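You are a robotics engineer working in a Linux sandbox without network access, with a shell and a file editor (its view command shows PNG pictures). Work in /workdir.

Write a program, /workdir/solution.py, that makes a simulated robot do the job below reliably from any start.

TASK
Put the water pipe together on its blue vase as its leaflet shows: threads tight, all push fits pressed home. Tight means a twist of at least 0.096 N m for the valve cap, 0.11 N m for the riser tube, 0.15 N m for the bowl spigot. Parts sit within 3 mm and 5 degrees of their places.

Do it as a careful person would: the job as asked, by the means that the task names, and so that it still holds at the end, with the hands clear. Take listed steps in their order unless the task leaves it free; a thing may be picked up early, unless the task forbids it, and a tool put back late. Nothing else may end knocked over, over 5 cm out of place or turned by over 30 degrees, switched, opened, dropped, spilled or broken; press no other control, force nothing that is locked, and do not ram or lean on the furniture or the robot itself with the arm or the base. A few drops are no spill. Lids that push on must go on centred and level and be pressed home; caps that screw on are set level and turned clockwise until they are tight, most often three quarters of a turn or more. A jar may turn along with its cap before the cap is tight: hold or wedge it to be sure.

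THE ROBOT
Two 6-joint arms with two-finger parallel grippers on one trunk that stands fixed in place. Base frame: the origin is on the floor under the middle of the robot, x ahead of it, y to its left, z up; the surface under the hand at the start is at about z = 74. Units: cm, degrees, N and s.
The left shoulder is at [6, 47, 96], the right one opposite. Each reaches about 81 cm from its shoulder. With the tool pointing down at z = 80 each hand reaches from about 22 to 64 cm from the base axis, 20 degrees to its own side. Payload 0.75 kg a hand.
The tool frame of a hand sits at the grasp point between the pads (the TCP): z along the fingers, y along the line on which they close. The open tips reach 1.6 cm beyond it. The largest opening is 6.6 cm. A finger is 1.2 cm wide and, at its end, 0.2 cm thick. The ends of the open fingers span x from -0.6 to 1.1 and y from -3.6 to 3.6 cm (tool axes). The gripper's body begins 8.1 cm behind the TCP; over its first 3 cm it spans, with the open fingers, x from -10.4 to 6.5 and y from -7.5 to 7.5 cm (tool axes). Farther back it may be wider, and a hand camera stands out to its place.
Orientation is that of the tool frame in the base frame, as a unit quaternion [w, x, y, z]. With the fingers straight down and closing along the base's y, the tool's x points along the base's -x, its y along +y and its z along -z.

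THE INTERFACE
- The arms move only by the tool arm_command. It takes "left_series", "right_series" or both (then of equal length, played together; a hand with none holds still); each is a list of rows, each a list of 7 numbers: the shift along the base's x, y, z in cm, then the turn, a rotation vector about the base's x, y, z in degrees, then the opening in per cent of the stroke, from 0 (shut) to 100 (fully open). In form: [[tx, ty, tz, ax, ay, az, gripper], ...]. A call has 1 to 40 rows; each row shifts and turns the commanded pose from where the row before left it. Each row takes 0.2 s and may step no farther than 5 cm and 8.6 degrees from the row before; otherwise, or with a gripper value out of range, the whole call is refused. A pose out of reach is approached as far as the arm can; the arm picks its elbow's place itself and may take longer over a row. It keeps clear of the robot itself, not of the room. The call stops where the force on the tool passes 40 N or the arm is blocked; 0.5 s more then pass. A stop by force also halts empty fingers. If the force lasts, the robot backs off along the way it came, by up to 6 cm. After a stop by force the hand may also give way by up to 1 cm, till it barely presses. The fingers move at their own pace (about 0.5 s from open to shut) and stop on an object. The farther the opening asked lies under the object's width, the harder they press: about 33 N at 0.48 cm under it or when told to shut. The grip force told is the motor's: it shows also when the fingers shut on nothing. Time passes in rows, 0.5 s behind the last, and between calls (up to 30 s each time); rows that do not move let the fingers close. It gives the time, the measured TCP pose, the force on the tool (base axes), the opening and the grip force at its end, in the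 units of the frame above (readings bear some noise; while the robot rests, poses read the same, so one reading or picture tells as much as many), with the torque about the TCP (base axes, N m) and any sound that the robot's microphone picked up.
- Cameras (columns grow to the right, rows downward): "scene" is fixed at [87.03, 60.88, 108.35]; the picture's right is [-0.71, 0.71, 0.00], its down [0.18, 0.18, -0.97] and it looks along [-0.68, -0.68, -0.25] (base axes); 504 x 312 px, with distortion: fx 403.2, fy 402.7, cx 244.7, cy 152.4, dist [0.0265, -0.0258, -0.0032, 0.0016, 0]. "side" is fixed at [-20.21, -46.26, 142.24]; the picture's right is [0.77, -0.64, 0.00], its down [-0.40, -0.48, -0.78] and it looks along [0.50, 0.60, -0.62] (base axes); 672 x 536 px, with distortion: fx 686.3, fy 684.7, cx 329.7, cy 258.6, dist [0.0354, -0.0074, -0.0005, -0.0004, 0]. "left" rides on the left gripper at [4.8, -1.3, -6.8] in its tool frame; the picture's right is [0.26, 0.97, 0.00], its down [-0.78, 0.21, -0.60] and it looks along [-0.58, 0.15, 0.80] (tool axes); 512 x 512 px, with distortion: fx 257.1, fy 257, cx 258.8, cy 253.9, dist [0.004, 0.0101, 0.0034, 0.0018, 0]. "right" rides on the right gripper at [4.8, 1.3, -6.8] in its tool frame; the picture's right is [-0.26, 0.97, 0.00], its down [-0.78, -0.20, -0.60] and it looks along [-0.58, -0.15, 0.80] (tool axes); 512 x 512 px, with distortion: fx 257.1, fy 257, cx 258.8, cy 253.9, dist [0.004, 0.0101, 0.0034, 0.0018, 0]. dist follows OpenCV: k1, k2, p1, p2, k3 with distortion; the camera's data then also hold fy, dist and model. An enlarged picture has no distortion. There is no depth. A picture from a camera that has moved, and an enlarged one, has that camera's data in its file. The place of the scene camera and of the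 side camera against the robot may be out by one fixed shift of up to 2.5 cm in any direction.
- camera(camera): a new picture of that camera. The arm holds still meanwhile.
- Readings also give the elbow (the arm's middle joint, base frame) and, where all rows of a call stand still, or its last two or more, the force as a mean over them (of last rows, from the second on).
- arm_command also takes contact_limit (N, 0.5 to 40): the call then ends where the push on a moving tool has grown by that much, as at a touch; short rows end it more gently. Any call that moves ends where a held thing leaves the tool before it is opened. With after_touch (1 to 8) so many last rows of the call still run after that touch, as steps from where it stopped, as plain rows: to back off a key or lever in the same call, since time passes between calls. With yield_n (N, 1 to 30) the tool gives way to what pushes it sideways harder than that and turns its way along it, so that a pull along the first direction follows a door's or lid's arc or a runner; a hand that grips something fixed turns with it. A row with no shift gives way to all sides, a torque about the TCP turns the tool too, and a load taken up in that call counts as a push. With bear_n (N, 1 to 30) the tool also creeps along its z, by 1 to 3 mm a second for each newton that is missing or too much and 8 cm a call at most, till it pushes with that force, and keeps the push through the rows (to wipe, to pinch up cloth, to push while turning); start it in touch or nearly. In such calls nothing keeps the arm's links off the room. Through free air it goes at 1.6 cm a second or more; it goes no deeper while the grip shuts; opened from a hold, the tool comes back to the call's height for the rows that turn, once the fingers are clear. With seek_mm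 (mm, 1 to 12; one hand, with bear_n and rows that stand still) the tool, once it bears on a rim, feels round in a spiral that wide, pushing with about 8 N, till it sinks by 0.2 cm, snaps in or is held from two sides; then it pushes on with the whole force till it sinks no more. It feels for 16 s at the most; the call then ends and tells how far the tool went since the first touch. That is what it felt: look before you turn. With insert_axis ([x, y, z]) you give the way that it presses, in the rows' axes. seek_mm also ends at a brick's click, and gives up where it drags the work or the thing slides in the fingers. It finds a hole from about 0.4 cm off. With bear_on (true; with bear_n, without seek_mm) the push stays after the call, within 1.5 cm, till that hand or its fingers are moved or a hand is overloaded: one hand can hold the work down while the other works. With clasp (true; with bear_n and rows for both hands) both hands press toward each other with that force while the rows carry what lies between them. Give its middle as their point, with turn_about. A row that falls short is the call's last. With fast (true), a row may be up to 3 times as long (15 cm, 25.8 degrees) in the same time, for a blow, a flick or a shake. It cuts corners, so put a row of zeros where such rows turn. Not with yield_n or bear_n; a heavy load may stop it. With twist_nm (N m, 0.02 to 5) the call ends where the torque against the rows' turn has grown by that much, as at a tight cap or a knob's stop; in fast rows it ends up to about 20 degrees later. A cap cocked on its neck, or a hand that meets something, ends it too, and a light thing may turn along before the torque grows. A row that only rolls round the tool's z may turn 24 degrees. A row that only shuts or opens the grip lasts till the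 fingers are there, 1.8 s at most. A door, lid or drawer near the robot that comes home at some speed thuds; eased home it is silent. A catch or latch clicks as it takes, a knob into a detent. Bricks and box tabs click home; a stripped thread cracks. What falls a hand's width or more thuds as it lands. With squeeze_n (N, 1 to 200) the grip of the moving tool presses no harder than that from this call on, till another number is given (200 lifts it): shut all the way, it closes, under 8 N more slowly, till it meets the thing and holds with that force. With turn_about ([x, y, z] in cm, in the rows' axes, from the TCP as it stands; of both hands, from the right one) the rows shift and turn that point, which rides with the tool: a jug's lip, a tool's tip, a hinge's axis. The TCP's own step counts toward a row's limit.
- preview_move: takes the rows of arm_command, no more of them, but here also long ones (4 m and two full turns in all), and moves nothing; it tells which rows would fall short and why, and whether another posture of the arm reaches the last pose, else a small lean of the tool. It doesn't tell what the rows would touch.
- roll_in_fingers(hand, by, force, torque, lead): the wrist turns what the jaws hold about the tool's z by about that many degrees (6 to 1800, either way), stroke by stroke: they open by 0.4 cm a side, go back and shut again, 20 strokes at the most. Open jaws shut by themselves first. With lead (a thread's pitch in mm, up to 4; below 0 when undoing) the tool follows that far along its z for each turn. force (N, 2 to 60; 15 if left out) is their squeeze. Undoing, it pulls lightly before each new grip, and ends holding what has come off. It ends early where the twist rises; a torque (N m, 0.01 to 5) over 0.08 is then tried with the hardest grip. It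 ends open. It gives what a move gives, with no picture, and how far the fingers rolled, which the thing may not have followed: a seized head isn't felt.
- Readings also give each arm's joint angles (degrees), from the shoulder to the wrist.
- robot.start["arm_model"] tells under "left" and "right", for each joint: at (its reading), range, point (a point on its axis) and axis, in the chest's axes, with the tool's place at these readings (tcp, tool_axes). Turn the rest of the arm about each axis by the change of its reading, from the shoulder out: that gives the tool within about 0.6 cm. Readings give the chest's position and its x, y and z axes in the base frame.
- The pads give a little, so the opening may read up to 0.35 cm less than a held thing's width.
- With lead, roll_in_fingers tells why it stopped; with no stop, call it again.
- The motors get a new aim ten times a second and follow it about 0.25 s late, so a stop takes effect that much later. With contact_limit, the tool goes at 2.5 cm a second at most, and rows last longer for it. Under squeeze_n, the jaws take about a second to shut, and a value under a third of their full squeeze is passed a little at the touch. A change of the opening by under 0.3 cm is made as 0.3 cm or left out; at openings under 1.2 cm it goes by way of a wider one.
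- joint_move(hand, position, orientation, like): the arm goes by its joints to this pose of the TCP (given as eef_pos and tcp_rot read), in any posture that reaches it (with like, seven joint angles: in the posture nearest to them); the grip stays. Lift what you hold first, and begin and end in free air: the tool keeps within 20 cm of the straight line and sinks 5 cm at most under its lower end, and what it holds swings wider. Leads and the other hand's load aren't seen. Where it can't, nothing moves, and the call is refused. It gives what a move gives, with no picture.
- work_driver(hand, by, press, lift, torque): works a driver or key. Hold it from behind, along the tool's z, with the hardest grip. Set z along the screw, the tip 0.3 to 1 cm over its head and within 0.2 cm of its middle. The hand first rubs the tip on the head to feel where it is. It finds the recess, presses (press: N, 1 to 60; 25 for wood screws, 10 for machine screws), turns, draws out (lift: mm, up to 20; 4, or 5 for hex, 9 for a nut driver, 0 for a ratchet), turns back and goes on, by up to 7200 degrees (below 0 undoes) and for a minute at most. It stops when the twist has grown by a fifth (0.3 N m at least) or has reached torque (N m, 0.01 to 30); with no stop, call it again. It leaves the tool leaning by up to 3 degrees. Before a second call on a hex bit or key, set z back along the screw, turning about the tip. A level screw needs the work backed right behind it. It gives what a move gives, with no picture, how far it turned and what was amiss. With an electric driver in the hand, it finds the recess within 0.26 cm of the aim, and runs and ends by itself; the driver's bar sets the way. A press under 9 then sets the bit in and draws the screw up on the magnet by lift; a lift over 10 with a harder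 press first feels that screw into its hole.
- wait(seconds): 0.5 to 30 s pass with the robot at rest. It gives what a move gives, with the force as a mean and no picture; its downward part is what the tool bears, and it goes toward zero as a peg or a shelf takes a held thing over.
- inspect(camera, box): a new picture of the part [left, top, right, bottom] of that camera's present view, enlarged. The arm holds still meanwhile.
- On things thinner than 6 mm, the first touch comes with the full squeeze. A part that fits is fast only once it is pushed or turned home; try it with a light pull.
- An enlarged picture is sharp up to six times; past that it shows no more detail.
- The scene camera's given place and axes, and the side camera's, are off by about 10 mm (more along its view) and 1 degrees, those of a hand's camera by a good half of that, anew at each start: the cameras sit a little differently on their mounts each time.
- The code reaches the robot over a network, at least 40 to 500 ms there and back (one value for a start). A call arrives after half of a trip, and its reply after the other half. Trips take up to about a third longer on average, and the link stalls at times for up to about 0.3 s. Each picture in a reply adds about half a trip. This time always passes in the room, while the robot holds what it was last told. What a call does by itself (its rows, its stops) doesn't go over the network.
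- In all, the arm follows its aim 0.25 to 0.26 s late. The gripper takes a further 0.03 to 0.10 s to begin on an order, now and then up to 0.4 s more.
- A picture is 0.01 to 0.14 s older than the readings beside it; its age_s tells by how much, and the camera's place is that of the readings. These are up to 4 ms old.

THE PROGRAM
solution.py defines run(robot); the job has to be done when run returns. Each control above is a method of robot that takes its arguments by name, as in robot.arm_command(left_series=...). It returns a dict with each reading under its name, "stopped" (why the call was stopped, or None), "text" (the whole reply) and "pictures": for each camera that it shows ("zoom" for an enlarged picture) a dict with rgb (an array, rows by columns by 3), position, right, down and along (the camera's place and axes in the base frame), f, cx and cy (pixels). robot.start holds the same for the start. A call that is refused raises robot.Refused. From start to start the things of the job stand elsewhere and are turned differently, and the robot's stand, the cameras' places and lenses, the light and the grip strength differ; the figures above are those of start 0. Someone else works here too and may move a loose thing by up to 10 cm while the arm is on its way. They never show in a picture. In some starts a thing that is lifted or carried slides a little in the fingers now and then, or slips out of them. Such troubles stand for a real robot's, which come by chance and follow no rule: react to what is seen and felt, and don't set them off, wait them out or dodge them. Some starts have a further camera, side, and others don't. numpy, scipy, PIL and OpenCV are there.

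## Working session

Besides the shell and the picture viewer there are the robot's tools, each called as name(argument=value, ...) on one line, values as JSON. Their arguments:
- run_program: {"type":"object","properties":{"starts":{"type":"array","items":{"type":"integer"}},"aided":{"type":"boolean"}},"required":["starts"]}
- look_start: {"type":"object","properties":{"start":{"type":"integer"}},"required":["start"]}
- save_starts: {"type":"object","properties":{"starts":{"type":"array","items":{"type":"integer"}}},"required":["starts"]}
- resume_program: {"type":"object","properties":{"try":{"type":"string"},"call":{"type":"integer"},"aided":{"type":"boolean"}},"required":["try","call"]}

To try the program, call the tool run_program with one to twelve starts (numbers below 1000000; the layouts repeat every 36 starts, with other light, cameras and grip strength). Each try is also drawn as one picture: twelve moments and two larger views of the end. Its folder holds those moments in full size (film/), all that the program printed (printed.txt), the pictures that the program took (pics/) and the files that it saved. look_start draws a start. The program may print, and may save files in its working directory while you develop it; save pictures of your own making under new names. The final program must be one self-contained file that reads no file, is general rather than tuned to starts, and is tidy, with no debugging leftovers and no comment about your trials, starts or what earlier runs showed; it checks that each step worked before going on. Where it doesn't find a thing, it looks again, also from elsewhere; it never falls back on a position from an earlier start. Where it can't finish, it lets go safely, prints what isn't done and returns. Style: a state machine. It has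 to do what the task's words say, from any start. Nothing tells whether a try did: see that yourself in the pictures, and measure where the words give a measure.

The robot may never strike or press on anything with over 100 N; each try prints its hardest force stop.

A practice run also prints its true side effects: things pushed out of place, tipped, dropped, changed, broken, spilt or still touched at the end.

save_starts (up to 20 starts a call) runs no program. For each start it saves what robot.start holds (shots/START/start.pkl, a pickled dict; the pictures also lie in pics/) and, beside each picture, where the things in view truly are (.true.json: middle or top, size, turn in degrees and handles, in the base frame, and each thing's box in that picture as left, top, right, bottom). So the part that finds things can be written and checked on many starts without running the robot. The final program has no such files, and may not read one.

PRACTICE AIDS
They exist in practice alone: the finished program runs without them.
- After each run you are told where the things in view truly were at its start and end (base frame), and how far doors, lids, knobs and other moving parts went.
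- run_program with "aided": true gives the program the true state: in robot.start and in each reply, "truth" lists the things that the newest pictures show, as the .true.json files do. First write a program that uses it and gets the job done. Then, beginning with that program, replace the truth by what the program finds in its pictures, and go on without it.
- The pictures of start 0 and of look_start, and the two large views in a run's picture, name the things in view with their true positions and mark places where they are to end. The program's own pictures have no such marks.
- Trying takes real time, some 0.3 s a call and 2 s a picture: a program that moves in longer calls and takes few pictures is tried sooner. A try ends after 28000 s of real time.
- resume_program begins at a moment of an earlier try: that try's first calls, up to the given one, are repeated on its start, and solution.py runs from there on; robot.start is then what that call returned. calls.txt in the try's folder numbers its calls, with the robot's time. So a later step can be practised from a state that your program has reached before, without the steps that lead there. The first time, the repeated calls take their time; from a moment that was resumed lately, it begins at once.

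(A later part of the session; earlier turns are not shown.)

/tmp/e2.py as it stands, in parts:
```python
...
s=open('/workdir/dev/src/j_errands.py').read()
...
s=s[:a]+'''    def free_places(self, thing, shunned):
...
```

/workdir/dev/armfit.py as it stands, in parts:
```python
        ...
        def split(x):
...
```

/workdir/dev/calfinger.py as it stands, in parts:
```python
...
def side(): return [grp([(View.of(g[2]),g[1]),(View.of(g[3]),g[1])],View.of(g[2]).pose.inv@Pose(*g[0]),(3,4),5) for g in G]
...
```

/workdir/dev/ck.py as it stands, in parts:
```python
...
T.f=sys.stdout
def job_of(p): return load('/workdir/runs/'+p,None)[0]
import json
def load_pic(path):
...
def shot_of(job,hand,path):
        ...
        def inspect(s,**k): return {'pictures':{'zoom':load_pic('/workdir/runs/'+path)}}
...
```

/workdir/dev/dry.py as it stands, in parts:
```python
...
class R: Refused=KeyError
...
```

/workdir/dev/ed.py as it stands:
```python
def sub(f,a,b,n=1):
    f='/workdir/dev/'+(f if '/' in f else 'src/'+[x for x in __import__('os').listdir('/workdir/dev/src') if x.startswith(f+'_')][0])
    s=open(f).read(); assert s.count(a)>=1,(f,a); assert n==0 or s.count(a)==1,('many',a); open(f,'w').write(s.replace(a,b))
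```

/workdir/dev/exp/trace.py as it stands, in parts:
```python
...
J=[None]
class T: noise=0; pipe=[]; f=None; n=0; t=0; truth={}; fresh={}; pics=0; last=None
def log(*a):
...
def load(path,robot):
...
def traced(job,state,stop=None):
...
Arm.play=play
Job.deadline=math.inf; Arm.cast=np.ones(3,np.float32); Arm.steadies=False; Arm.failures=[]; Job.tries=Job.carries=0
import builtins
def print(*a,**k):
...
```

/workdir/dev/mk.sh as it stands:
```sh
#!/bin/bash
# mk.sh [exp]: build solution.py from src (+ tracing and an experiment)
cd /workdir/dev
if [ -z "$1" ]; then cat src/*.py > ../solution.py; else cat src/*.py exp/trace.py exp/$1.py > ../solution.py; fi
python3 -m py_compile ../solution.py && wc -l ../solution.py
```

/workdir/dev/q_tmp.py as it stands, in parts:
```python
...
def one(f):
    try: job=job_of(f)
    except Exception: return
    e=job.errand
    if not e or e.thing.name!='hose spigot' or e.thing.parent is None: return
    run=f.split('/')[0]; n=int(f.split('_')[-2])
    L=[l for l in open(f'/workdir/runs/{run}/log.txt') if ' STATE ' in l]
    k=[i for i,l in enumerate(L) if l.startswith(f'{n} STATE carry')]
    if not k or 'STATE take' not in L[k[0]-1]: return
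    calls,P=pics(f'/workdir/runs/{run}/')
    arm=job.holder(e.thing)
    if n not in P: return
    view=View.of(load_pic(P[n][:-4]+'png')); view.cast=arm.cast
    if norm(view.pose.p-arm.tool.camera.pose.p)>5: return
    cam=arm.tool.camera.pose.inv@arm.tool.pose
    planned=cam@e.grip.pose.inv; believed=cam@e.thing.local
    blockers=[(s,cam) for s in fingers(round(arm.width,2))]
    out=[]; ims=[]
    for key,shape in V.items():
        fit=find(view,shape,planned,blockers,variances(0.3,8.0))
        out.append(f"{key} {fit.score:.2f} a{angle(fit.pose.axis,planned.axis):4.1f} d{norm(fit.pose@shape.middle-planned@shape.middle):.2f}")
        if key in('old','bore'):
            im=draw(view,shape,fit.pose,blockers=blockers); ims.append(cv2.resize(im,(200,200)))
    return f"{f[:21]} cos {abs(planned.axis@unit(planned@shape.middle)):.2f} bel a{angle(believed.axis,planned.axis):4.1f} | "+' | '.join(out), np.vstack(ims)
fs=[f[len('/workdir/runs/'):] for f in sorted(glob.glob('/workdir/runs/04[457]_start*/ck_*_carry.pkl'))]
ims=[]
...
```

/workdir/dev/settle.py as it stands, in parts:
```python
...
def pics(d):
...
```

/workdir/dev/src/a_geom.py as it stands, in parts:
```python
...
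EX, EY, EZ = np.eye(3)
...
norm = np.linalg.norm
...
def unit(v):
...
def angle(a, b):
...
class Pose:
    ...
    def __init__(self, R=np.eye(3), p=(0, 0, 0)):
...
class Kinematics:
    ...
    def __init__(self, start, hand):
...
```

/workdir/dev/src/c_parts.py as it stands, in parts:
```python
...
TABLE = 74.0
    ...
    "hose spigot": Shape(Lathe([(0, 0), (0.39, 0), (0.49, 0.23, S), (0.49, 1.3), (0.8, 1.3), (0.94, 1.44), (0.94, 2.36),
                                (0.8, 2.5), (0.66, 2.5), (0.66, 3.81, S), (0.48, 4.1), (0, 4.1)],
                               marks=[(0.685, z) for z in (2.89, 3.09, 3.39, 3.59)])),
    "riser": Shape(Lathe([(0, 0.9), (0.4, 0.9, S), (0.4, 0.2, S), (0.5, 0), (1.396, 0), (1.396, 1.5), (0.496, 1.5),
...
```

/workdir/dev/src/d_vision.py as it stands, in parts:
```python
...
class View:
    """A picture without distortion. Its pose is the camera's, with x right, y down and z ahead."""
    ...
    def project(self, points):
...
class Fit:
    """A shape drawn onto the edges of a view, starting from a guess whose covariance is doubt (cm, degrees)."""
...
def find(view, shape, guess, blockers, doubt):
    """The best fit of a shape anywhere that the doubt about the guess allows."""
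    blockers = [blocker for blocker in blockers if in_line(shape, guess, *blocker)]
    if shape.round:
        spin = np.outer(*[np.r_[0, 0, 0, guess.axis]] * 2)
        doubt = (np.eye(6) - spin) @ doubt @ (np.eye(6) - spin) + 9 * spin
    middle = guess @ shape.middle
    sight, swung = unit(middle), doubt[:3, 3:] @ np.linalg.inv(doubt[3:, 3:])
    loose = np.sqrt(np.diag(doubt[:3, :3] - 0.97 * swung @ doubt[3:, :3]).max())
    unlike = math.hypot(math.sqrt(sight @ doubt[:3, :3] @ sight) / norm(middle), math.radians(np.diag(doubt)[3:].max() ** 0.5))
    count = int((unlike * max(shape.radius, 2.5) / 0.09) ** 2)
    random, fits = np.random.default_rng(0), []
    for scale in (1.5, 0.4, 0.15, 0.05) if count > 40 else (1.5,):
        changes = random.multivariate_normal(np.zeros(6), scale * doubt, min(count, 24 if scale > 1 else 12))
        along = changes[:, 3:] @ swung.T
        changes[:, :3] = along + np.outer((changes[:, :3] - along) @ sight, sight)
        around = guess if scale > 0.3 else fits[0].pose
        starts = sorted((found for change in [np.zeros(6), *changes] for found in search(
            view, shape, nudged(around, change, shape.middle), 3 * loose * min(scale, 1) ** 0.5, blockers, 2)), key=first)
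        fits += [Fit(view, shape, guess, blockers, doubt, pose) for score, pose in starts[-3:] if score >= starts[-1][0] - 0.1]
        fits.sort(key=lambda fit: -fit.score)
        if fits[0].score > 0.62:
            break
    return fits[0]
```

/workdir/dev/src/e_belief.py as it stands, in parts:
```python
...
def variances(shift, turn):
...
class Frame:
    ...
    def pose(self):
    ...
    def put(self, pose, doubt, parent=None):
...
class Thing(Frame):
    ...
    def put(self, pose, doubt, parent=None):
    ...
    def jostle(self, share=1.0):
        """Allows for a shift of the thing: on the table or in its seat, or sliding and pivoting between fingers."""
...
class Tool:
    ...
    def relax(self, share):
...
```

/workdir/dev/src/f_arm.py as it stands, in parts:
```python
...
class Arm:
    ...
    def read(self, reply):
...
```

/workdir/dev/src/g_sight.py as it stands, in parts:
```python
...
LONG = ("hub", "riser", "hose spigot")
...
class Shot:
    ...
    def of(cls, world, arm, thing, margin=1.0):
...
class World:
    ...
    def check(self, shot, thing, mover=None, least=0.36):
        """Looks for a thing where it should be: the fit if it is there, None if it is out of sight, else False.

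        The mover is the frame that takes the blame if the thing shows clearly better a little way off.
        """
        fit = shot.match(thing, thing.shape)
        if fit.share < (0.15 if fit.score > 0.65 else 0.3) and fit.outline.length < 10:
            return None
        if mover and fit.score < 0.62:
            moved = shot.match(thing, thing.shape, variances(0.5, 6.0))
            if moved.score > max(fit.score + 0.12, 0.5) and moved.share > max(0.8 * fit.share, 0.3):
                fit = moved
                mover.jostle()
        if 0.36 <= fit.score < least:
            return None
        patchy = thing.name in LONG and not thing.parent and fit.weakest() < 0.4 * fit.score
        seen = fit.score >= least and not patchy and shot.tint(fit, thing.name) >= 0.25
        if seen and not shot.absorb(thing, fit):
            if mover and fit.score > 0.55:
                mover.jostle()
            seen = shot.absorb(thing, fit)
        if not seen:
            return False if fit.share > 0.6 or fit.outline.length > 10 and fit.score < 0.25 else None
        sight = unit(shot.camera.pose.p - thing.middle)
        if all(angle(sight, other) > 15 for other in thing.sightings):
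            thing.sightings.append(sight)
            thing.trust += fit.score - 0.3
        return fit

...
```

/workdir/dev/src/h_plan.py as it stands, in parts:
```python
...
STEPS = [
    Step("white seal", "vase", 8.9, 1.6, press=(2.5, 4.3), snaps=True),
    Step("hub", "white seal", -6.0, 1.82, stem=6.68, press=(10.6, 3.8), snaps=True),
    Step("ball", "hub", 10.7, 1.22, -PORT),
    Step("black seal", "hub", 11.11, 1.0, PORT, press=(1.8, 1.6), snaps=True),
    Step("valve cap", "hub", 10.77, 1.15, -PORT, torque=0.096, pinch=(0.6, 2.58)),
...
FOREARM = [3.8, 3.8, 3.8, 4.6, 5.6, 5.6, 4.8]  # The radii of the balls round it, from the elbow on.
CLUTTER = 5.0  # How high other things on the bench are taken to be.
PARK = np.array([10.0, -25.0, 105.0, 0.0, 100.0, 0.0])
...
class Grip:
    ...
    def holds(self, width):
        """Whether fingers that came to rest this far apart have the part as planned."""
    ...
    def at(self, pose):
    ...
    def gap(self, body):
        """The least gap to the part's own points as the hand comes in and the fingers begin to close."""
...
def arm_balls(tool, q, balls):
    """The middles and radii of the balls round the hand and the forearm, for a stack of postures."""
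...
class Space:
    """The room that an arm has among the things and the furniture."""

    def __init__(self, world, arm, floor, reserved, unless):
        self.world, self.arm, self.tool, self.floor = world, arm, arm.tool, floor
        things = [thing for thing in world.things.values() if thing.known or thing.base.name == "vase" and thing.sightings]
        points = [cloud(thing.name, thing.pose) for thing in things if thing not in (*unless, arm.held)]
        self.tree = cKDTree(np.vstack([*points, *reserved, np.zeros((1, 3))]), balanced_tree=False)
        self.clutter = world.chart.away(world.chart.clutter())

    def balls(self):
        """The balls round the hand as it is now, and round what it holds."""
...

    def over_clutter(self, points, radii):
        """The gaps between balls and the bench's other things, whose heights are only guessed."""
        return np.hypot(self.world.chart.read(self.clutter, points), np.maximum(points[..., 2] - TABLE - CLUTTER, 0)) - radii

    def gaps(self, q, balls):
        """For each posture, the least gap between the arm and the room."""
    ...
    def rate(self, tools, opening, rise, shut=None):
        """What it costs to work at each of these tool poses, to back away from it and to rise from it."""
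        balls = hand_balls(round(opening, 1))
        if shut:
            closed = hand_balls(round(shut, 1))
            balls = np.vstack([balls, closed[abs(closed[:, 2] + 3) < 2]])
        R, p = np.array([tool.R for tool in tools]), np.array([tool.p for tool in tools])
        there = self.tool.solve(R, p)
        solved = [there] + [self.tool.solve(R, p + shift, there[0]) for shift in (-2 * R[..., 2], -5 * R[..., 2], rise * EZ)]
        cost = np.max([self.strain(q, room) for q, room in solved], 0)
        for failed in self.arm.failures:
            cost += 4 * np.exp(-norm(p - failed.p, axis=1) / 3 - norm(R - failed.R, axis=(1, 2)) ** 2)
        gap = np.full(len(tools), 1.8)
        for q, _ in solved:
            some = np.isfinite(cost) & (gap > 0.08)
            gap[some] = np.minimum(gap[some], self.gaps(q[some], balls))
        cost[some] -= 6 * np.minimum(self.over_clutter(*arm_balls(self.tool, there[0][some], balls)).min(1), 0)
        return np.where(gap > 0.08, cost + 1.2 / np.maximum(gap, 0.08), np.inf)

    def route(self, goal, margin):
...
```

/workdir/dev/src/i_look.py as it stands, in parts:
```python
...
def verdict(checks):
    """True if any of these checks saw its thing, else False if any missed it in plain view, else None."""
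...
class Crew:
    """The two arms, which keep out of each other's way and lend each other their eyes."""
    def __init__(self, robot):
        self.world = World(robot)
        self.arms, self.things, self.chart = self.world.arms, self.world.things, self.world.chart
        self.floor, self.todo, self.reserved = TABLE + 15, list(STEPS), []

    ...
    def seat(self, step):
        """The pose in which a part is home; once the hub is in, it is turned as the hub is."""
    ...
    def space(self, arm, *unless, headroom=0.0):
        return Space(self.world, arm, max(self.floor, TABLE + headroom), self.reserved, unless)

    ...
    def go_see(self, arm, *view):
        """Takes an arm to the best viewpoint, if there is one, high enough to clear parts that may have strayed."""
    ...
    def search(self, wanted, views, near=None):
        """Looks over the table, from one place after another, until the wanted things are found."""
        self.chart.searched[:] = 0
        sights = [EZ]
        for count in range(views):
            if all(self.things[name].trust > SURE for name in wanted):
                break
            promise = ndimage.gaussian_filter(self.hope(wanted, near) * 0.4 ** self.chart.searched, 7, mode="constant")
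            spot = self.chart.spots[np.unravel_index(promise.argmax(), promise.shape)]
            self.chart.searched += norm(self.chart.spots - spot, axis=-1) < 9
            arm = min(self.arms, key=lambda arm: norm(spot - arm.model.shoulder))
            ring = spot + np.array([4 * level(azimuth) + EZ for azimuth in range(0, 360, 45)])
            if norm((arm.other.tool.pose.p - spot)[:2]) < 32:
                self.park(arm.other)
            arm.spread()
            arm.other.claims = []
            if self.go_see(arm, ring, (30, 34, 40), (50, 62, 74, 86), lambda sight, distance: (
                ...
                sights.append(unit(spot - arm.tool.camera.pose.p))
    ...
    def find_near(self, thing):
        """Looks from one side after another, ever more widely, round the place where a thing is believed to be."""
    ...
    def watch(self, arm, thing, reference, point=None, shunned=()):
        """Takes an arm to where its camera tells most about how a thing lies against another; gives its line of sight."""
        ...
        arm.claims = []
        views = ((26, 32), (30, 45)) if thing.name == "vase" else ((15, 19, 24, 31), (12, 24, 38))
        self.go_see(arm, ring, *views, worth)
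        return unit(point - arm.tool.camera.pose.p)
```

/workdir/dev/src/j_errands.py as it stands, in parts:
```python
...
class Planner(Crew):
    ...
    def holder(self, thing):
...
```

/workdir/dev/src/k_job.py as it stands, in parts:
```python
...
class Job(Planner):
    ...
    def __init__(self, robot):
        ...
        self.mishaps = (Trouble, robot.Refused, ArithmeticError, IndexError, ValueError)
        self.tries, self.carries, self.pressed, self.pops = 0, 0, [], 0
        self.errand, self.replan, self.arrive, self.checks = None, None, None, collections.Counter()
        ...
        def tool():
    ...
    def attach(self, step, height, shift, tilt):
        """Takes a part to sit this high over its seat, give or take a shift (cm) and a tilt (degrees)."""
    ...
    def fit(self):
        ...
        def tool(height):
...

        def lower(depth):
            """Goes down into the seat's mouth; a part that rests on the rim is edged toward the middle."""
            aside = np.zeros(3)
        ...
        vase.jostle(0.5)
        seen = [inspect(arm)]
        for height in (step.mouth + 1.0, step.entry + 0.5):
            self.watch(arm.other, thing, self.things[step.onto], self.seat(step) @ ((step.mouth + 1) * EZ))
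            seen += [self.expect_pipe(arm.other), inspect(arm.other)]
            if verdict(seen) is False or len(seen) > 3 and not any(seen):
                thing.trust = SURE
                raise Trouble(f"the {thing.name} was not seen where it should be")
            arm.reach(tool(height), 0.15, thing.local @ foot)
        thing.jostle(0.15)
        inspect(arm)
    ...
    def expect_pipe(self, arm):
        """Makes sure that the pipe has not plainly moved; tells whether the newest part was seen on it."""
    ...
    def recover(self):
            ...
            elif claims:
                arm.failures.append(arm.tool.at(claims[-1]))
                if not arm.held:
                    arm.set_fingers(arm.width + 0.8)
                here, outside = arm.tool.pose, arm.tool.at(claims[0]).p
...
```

```bash
cd /workdir/dev; cat > /tmp/e.py <<'EOF'
from ed import sub
# hose spigot's bore
sub('c','''(0.8, 2.5), (0.66, 2.5), (0.66, 3.81, S), (0.48, 4.1), (0, 4.1)],
                               marks=[(0.685, z) for z in (2.89, 3.09, 3.39, 3.59)])),''',
'''(0.8, 2.5), (0.66, 2.5), (0.66, 3.81, S), (0.48, 4.1, S), (0, 4.1)],
                               marks=[(0.36, 4.11), *((0.685, z) for z in (2.89, 3.09, 3.39, 3.59))])),''')
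# the guess itself is always refined
sub('d','random, fits = np.random.default_rng(0), []','random, fits = np.random.default_rng(0), [Fit(view, shape, guess, blockers, doubt)]')
sub('g','''        if 0.36 <= fit.score < least:
            return None
''','''        end_on = thing is shot.arm.held and thing.name == "hose spigot" and abs(fit.pose.axis @ unit(fit.pose.p)) > 0.7
        if 0.36 <= fit.score < (0.5 if end_on else least):
            return None
''')
# clutter
sub('h','CLUTTER = 5.0  # How high other things on the bench are taken to be.','CLUTTER, LOW_CLUTTER = 5.0, 3.0  # How high other things on the bench may be, and how high they are at least.')
sub('h','''    def __init__(self, world, arm, floor, reserved, unless):
        self.world, self.arm, self.tool, self.floor = world, arm, arm.tool, floor''','''    def __init__(self, world, arm, floor, reserved, unless, wary):
        self.world, self.arm, self.tool, self.floor, self.wary = world, arm, arm.tool, floor, wary''')
sub('h','''    def over_clutter(self, points, radii):''','''    def over_clutter(self, points, radii, height=CLUTTER):''')
sub('h','np.maximum(points[..., 2] - TABLE - CLUTTER, 0)) - radii','np.maximum(points[..., 2] - TABLE - height, 0)) - radii')
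sub('h','''            gap[some] = np.minimum(gap[some], self.gaps(q[some], balls))
''','''            gap[some] = np.minimum(gap[some], self.gaps(q[some], balls))
            if self.wary:
                gap[some] *= self.over_clutter(*arm_balls(self.tool, q[some], balls[balls[:, 3] > 1.5]), LOW_CLUTTER).min(1) > 0
''')
sub('i','self.floor, self.todo, self.reserved = TABLE + 15, list(STEPS), []','self.floor, self.todo, self.reserved, self.tries = TABLE + 15, list(STEPS), [], 0')
sub('i','''        return Space(self.world, arm, max(self.floor, TABLE + headroom), self.reserved, unless)''','''        """An arm's room; what only the chart takes for clutter is shunned for as long as other ways may be left."""
        return Space(self.world, arm, max(self.floor, TABLE + headroom), self.reserved, unless, self.tries < 5)''')
sub('k','self.tries, self.carries, self.pressed, self.pops = 0, 0, [], 0','self.carries, self.pressed, self.pops = 0, [], 0')
# search with the free arm
sub('i','''            arm = min(self.arms, key=lambda arm: norm(spot - arm.model.shoulder))
            ring = spot''','''            arm = min(self.arms, key=lambda arm: (arm.busy, norm(spot - arm.model.shoulder)))
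            ring = spot''')
sub('i','if norm((arm.other.tool.pose.p - spot)[:2]) < 32:','if norm((arm.other.tool.pose.p - spot)[:2]) < 32 and not arm.other.busy:')
# the hub is watched from farther off
sub('i','''        views = ((26, 32), (30, 45)) if thing.name == "vase" else ((15, 19, 24, 31), (12, 24, 38))
        self.go_see(arm, ring, *views, worth)''','''        distances = {"vase": (26, 32), "hub": (23, 27, 31)}.get(thing.name, (15, 19, 24, 31))
        self.go_see(arm, ring, distances, (30, 45) if thing.name == "vase" else (12, 24, 38), worth)''')
sub('k','''        def lower(depth):
''','''        def watched():
            """Has the other hand's camera check the part over its seat, if need be from a second side."""
            point, sights, checks = self.seat(step) @ ((step.mouth + 1) * EZ + 0.6 * foot), [], []
            while not any(checks) and len(sights) < 1 + (step.name != "ball"):
                sights.append(self.watch(arm.other, thing, self.things[step.onto], point, sights))
                checks += [self.expect_pipe(arm.other), inspect(arm.other)]
            return checks

        def lower(depth):
''')
sub('k','''        seen = [inspect(arm)]
        for height in (step.mouth + 1.0, step.entry + 0.5):
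            self.watch(arm.other, thing, self.things[step.onto], self.seat(step) @ ((step.mouth + 1) * EZ))
            seen += [self.expect_pipe(arm.other), inspect(arm.other)]
            if verdict(seen) is False or len(seen) > 3 and not any(seen):
''','''        seen = [inspect(arm)]
        for last, height in enumerate((step.mouth + 1.0, step.entry + 0.5)):
            checks = watched()
            if not any(checks) and step.name != "ball" and self.carries < 3:
                self.find_near(thing)
                return self.carry
            seen += checks
            if verdict(seen) is False or last and not any(seen):
''')
sub('k','''                arm.failures.append(arm.tool.at(claims[-1]))
''','''                arm.failures.append(arm.tool.at(claims[-1]))
                arm.tool.relax(0.02)
''')
EOF
python3 -c "exec(open('/tmp/e.py').read())" && ./mk.sh
cat > q2_tmp.py <<'EOF'
from ck import *
from settle import pics
import multiprocessing
def one(f):
    try: job=job_of(f)
    except Exception: return
    e=job.errand
    if not e or e.thing.parent is None or e.thing.name=='vase': return
    run=f.split('/')[0]; n=int(f.split('_')[-2])
    L=[l for l in open(f'/workdir/runs/{run}/log.txt') if ' STATE ' in l]
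    k=[i for i,l in enumerate(L) if l.startswith(f'{n} STATE carry')]
    if not k or 'STATE take' not in L[k[0]-1]: return
    calls,P=pics(f'/workdir/runs/{run}/')
    arm=job.holder(e.thing); th=e.thing
    if n not in P or not arm: return
    view=View.of(load_pic(P[n][:-4]+'png')); view.cast=arm.cast
    if norm(view.pose.p-arm.tool.camera.pose.p)>5: return
    old=th.local; planned=e.grip.pose.inv
    shot=shot_of(job,job.arms.index(arm),P[n][len('/workdir/runs/'):-4]+'png')
    th.put(arm.tool.pose@planned,variances(0.05,1.0),arm.tool); th.jostle()
    T.f=open('/dev/null','w'); globals()['overlay']=lambda *a:0
    import ck; ck.overlay=lambda *a:0; ck.J[0]=job
    r=job.world.check(shot,th,th)
    a0,a1=angle(old.axis,planned.axis),angle(th.local.axis,planned.axis)
    if max(a0,a1)>4 or not r: return f"{f[:21]} {th.name:12} old a{a0:4.1f} new a{a1:4.1f} {r.score if r else r}"
    return ''
fs=[f[len('/workdir/runs/'):] for f in sorted(glob.glob('/workdir/runs/04[457]_start*/ck_*_carry.pkl'))]
n=0
with multiprocessing.Pool(2) as Pl:
    for r in Pl.imap(one,fs,8):
        n+=r is not None
        if r: print(r)
print(n)
EOF
time python3 q2_tmp.py
```

```text
2902 ../solution.py
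044_start145/ck_0605_ black seal   old a 4.5 new a 4.4 0.4503308776543489
044_start146/ck_0632_ riser        old a 9.1 new a 9.1 0.42072093639042346
044_start147/ck_0124_ riser        old a 4.1 new a 4.0 0.6525431275732532
044_start148/ck_0576_ hose spigot  old a18.8 new a 1.1 0.5493192303613478
044_start152/ck_0454_ hose spigot  old a24.5 new a 0.4 0.5273816542708331
044_start154/ck_1080_ orange seal  old a 5.3 new a 5.3 0.48641588004003655
045_start158/ck_0786_ hose spigot  old a15.4 new a 0.0 None
045_start158/ck_1393_ orange seal  old a 0.3 new a 0.0 False
045_start162/ck_0436_ black seal   old a13.5 new a 0.7 0.7087326113908272
045_start165/ck_0639_ riser        old a 0.2 new a 6.1 0.46665986039008694
045_start173/ck_0279_ hub          old a 8.4 new a 8.4 0.6020131880227739
047_start205/ck_0522_ hose spigot  old a18.0 new a 0.0 None
047_start205/ck_0592_ riser        old a 4.5 new a 0.4 0.5764955693114415
047_start208/ck_0213_ hose spigot  old a20.2 new a 0.7 0.562740509235296
398
real	1m27.259s
user	2m45.958s
sys	0m1.722s
```

```bash
cd /workdir/dev; cat > /tmp/e.py <<'EOF'
from ed import sub
sub('g','thing.name == "hose spigot" and abs(fit.pose.axis','thing.name in LONG[1:] and abs(fit.pose.axis')
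sub('d','''    random, fits = np.random.default_rng(0), [Fit(view, shape, guess, blockers, doubt)]
''','''    unturned = [guess] + [pose for _, pose in search(view, shape, guess, 3 * loose, blockers)] * (count > 0)
    random, fits = np.random.default_rng(0), [Fit(view, shape, guess, blockers, doubt, pose) for pose in unturned]
''')
EOF
python3 -c "exec(open('/tmp/e.py').read())" && ./mk.sh; sed -i "s/'\/workdir\/runs\/04\[457\]_start\*\/ck_\*_carry.pkl'/'\/workdir\/runs\/04[457]_start*\/ck_*_carry.pkl'/; s/    run=f.split/    if e.thing.name not in LONG+('black seal','orange seal'): return\n    run=f.split/" q2_tmp.py; time python3 q2_tmp.py
```

```text
2903 ../solution.py
044_start145/ck_0605_ black seal   old a 4.5 new a 4.4 0.4503308776543489
044_start146/ck_0632_ riser        old a 9.1 new a 9.1 0.42072093639042346
044_start147/ck_0124_ riser        old a 4.1 new a 4.0 0.6525431275732532
044_start148/ck_0576_ hose spigot  old a18.8 new a 1.1 0.5493192303613478
044_start152/ck_0454_ hose spigot  old a24.5 new a 0.4 0.527926226699382
044_start154/ck_1080_ orange seal  old a 5.3 new a 5.3 0.48641588004003655
045_start158/ck_0786_ hose spigot  old a15.4 new a 1.2 0.6277769008365948
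045_start158/ck_1393_ orange seal  old a 0.3 new a 0.0 False
045_start162/ck_0436_ black seal   old a13.5 new a 0.7 0.7087326113908272
045_start165/ck_0639_ riser        old a 0.2 new a 6.1 0.46665986039008694
045_start173/ck_0279_ hub          old a 8.4 new a 8.4 0.6020131880227739
047_start205/ck_0522_ hose spigot  old a18.0 new a 0.8 0.5955085706555528
047_start205/ck_0592_ riser        old a 4.5 new a 0.4 0.5764955693114415
047_start208/ck_0213_ hose spigot  old a20.2 new a 0.7 0.5672468269935503
160
real	0m59.980s
user	1m54.003s
sys	0m0.919s
```

```bash
cd /workdir/dev; cat d36; sed -i 's/^Job.deadline=math.inf;/Job.deadline=math.inf;/' exp/trace.py; (timeout 280 python3 dry.py 045_start168/ck_0307_choose.pkl 2>&1 || true) | grep -v "^[0-9]* *\. \|^ miss" | head -30 | cut -c1-200; ls /workdir/runs/045_start168 | grep "ck_03[01]"
```

```text
#!/bin/bash
# d36 [starts]: dry runs, two at a time
cd /workdir/dev; echo ${@:-$(seq 0 35)} | xargs -n 3 -P 2 python3 dry36.py > /tmp/a.txt 2>&1; sort -n /tmp/a.txt | cut -c1-230
307 STATE choose valve cap 0s cpu 0 89M
307 ERRAND left valve cap 19.69 [36.   7.  74.3] [0.  1.4] tilts 53.91 54.0
307 STATE take valve cap 0s cpu 4 93M
313 STATE carry valve cap 0s cpu 4 94M
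313 ERRAND left valve cap 4.66 [36.   7.  74.3] [0.  1.4] tilts 53.91 54.0
313 STATE set_down valve cap 0s cpu 4 94M
318 STATE choose valve cap 0s cpu 4 95M
318 ERRAND right valve cap 4.84 fit [0.  1.4] tilts 24.0 23.57
318 STATE take valve cap 0s cpu 5 95M
325 STATE carry valve cap 0s cpu 5 95M
325 ERRAND right valve cap 2.23 fit [-0.   1.4] tilts 24.0 23.61
325 STATE fit valve cap 0s cpu 5 95M
335 STATE choose valve cap 0s cpu 7 95M
335 STATE fasten valve cap 0s cpu 7 95M
335 STATE steady valve cap 0s cpu 7 95M
335 HOLD 5.07 [4.6 0.  9.7] [-0.95  0.   -0.31] 23
340 STATE screw valve cap 0s cpu 18 104M
The valve cap took a twist of 0.40 N m.
359 STATE confirm valve cap 0s cpu 18 104M
359 CONFIRM valve cap True -0.0 0.0 0
359 STATE choose hose spigot 0s cpu 18 104M
359 ERRAND left hose spigot 8.1 fit [0.   3.35] tilts 18.03 72.27
359 STATE take hose spigot 0s cpu 19 104M
365 STATE carry hose spigot 0s cpu 19 104M
365 ERRAND left hose spigot 5.51 fit [-0.    3.35] tilts 18.03 72.27
365 STATE fit hose spigot 0s cpu 19 104M
375 STATE choose hose spigot 0s cpu 19 104M
375 STATE fasten hose spigot 0s cpu 19 104M
375 STATE press hose spigot 0s cpu 19 104M
382 STATE confirm hose spigot 0s cpu 20 104M
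ck_0302_confirm.pkl
ck_0307_choose.pkl
ck_0307_take.pkl
ck_0314_recover.pkl
ck_0316_choose.pkl
ck_0316_take.pkl
```

```bash
cd /workdir/dev; cat > q_tmp.py <<'EOF'
from dry import *
import dry
f=sys.argv[1]
JJ,state=load('/workdir/runs/'+f,R()); JJ.robot=R(); dry.JJ=JJ
Crew.find_again=lambda s,t: setattr(t,'trust',1)
if len(sys.argv)>2:
    cnt=[0]
    def lap(s,*a,**k):
        cnt[0]+=1
        if sys._getframe(1).f_code.co_name=='in_place': s.attach(s.todo[0],0,.02,.3)
        return True,(None if cnt[0]<12 else F)
    Crew.look_at_pipe=lap; Crew.find_near=lambda s,t: print('find_near',t.name)
n=len(JJ.todo)
traced(JJ,JJ.choose,lambda job,s: len(job.todo)<n or s=='fasten')
EOF
for f in 043_start117/ck_0897_take.pkl 044_start151/ck_1085_take.pkl; do (timeout 200 python3 q_tmp.py $f 2>&1 | cut -c1-150 > /tmp/o_${f:9:3}.txt) & done; wait; for f in 045_start166/ck_0727_take.pkl 045_start165/ck_0852_take.pkl; do (timeout 200 python3 q_tmp.py $f 2>&1 | cut -c1-150 > /tmp/o_${f:9:3}.txt) & done; wait; f=$(ls /workdir/runs/045_start183/ | grep take | sed -n 3p); timeout 100 python3 q_tmp.py 045_start183/$f x 2>&1 | cut -c1-150 > /tmp/o_183.txt; for k in 117 151 166 165 183; do echo == $k; grep -v "STATE \(carry\|take\)" /tmp/o_$k.txt | head -14; done
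```

```text
== 117
897 STATE choose bowl spigot 0s cpu 0 89M
897 ERRAND left bowl spigot 25.85 fit [0.  2.2] tilts 60.04 60.48
903 ERRAND left bowl spigot 17.64 fit [0.  2.2] tilts 60.04 60.48
903 STATE fit bowl spigot 0s cpu 3 94M
913 STATE choose bowl spigot 0s cpu 4 94M
913 STATE fasten bowl spigot 0s cpu 4 94M
== 151
1085 STATE choose orange seal 0s cpu 0 89M
1085 ERRAND right orange seal 14.79 fit [0.  1.6] tilts 6.18 5.92
1091 ERRAND right orange seal 2.2 fit [0.  1.6] tilts 6.18 5.92
1091 STATE fit orange seal 0s cpu 3 93M
1101 STATE choose orange seal 0s cpu 4 94M
1101 STATE fasten orange seal 0s cpu 4 94M
== 166
727 STATE choose hose spigot 0s cpu 0 89M
727 ERRAND right hose spigot 20.16 fit [0.   3.35] tilts 48.56 42.03
734 ERRAND right hose spigot 2.96 fit [-0.    3.35] tilts 48.56 42.03
734 STATE fit hose spigot 0s cpu 3 94M
744 STATE choose hose spigot 0s cpu 3 94M
744 STATE fasten hose spigot 0s cpu 3 94M
== 165
852 STATE choose collar 0s cpu 0 89M
852 ERRAND left collar 28.67 fit [0.01 0.8 ] tilts 42.44 41.98
859 ERRAND left collar 10.48 fit [0.01 0.45] tilts 42.45 41.98
859 STATE fit collar 0s cpu 2 94M
870 STATE choose collar 0s cpu 3 95M
870 STATE fasten collar 0s cpu 3 95M
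== 183
156 STATE choose hub 0s cpu 0 89M
156 ERRAND left hub 4.31 [38.5   4.5  83.96] [-0.01  7.62] tilts 69.81 70.32
156 STATE offer hub 0s cpu 15 103M
157 ERRAND right hub 1.74 fit [ 4.11 11.55] tilts 70.32 0.19
164 ERRAND right hub 1.23 fit [ 4.11 11.55] tilts 70.32 0.19
164 STATE fit hub 0s cpu 15 103M
find_near hub
167 ERRAND right hub 1.23 fit [ 4.11 11.55] tilts 0.19 0.19
167 STATE fit hub 0s cpu 17 103M
find_near hub
170 ERRAND right hub 1.23 fit [ 4.11 11.55] tilts 0.19 0.19
170 STATE fit hub 0s cpu 17 103M
180 STATE choose hub 0s cpu 17 103M
180 STATE fasten hub 0s cpu 17 103M
```

```bash
cd /workdir/dev; cat > q_tmp.py <<'EOF'
from dry import *
import dry,ck
ck.log=lambda *a:0
for run in sys.argv[1:]:
  for f in sorted(glob.glob(f'/workdir/runs/{run}/ck_*_fit.pkl')):
    JJ,state=load(f,R()) ; JJ.robot=R(); dry.JJ=JJ
    if JJ.todo[0].name!='hub': continue
    out=[]
    def lap(s,arm,point=None,radius=None,**k):
        if arm.held is None and point is not None:
            cam=arm.tool.camera.pose.inv; h=s.things['hub']
            sh=[arm.lens.holds(arm.lens.project(cam@(t.pose@t.shape.corners))).mean() for t in (h,s.things['white seal'],s.things['vase'])]
            out.append(f"{norm(cam@h.middle):.0f}cm "+'/'.join(f'{x:.1f}' for x in sh))
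        return True,F
    Crew.look_at_pipe=lap
    JJ.fit(); print(run,out[:2],out[-1]); break
EOF
python3 q_tmp.py 045_start158 045_start159 045_start161 045_start162 045_start164 045_start165 2>&1 | tail -8 & python3 q_tmp.py 045_start166 045_start168 045_start173 045_start176 045_start179 045_start183 2>&1 | tail -8; wait; ./d36 32 2 4 7
```

```text
045_start166 ['22cm 0.8/1.0/1.0', '22cm 0.9/1.0/1.0'] 27cm 1.0/1.0/1.0
045_start168 ['21cm 1.0/1.0/0.7', '21cm 1.0/1.0/0.7'] 28cm 0.9/1.0/0.7
045_start173 ['22cm 1.0/1.0/0.8', '23cm 1.0/1.0/0.8'] 29cm 1.0/1.0/0.8
045_start176 ['21cm 1.0/1.0/0.7', '21cm 1.0/1.0/0.7'] 28cm 1.0/1.0/0.7
045_start179 ['22cm 1.0/1.0/0.9', '22cm 1.0/1.0/0.9'] 25cm 1.0/1.0/0.9
045_start183 ['23cm 0.8/1.0/1.0', '23cm 0.8/1.0/1.0'] 26cm 1.0/1.0/1.0
045_start158 ['23cm 1.0/1.0/0.7', '23cm 1.0/1.0/0.7'] 26cm 1.0/1.0/0.7
045_start159 ['21cm 1.0/1.0/1.0', '22cm 1.0/1.0/1.0'] 28cm 1.0/1.0/1.0
045_start161 ['22cm 1.0/1.0/0.8', '23cm 1.0/1.0/0.8'] 29cm 1.0/1.0/0.8
045_start162 ['22cm 1.0/1.0/0.8', '22cm 1.0/1.0/0.8'] 28cm 1.0/1.0/0.8
045_start164 ['22cm 1.0/1.0/0.7', '22cm 1.0/1.0/0.7'] 25cm 0.9/1.0/0.7
045_start165 ['21cm 1.0/1.0/0.7', '22cm 1.0/1.0/0.7'] 29cm 1.0/1.0/0.7
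2 55s [42. 17.] down 0 tug 0 offer 2 [] []
4 39s [33. 11.] down 2 tug 0 offer 2 ['hose spigot 14', 'riser 20'] []
7 80s [ 40. -11.] down 2 tug 0 offer 2 [] []
32 60s [ 38. -11.] down 2 tug 0 offer 2 ['dish 14', 'bowl spigot 15'] []
```

```bash
cd /workdir/dev; rm -f q_tmp.py q2_tmp.py; ./mk.sh; cp -r src /tmp/src_bak11; head -32 ../solution.py; python3 -m pyflakes ../solution.py 2>&1 | head; grep -n "open(\|pickle\|log(" ../solution.py | grep -v "np.log\|math.log" | head; awk 'length>135' ../solution.py | wc -l
```

```text
2903 ../solution.py
"""Puts a water pipe together on its vase with two arms, in the order of its leaflet.

The hands' cameras find the parts by fitting their known shapes to the pictures, and one Kalman filter holds the
poses of the parts together with the errors of the arms and cameras. The state machine (class Job, at the end)
takes each part to its seat, presses or screws it home, and looks that it is home before it goes on.
Units: cm, degrees, N and N m.
"""

import collections
import contextlib
import functools
import itertools
import math
import operator
import re
import time

import cv2
import numpy as np
from scipy import ndimage
from scipy.sparse.csgraph import dijkstra
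from scipy.spatial import ConvexHull, cKDTree
from scipy.spatial.distance import cdist
from scipy.spatial.transform import Rotation

# ---------------------------------------------------------------- geometry

EX, EY, EZ = np.eye(3)
HANDS = ("left", "right")
norm = np.linalg.norm
first = operator.itemgetter(0)
price = operator.attrgetter("cost")
python3.13: No module named pyflakes
1
```

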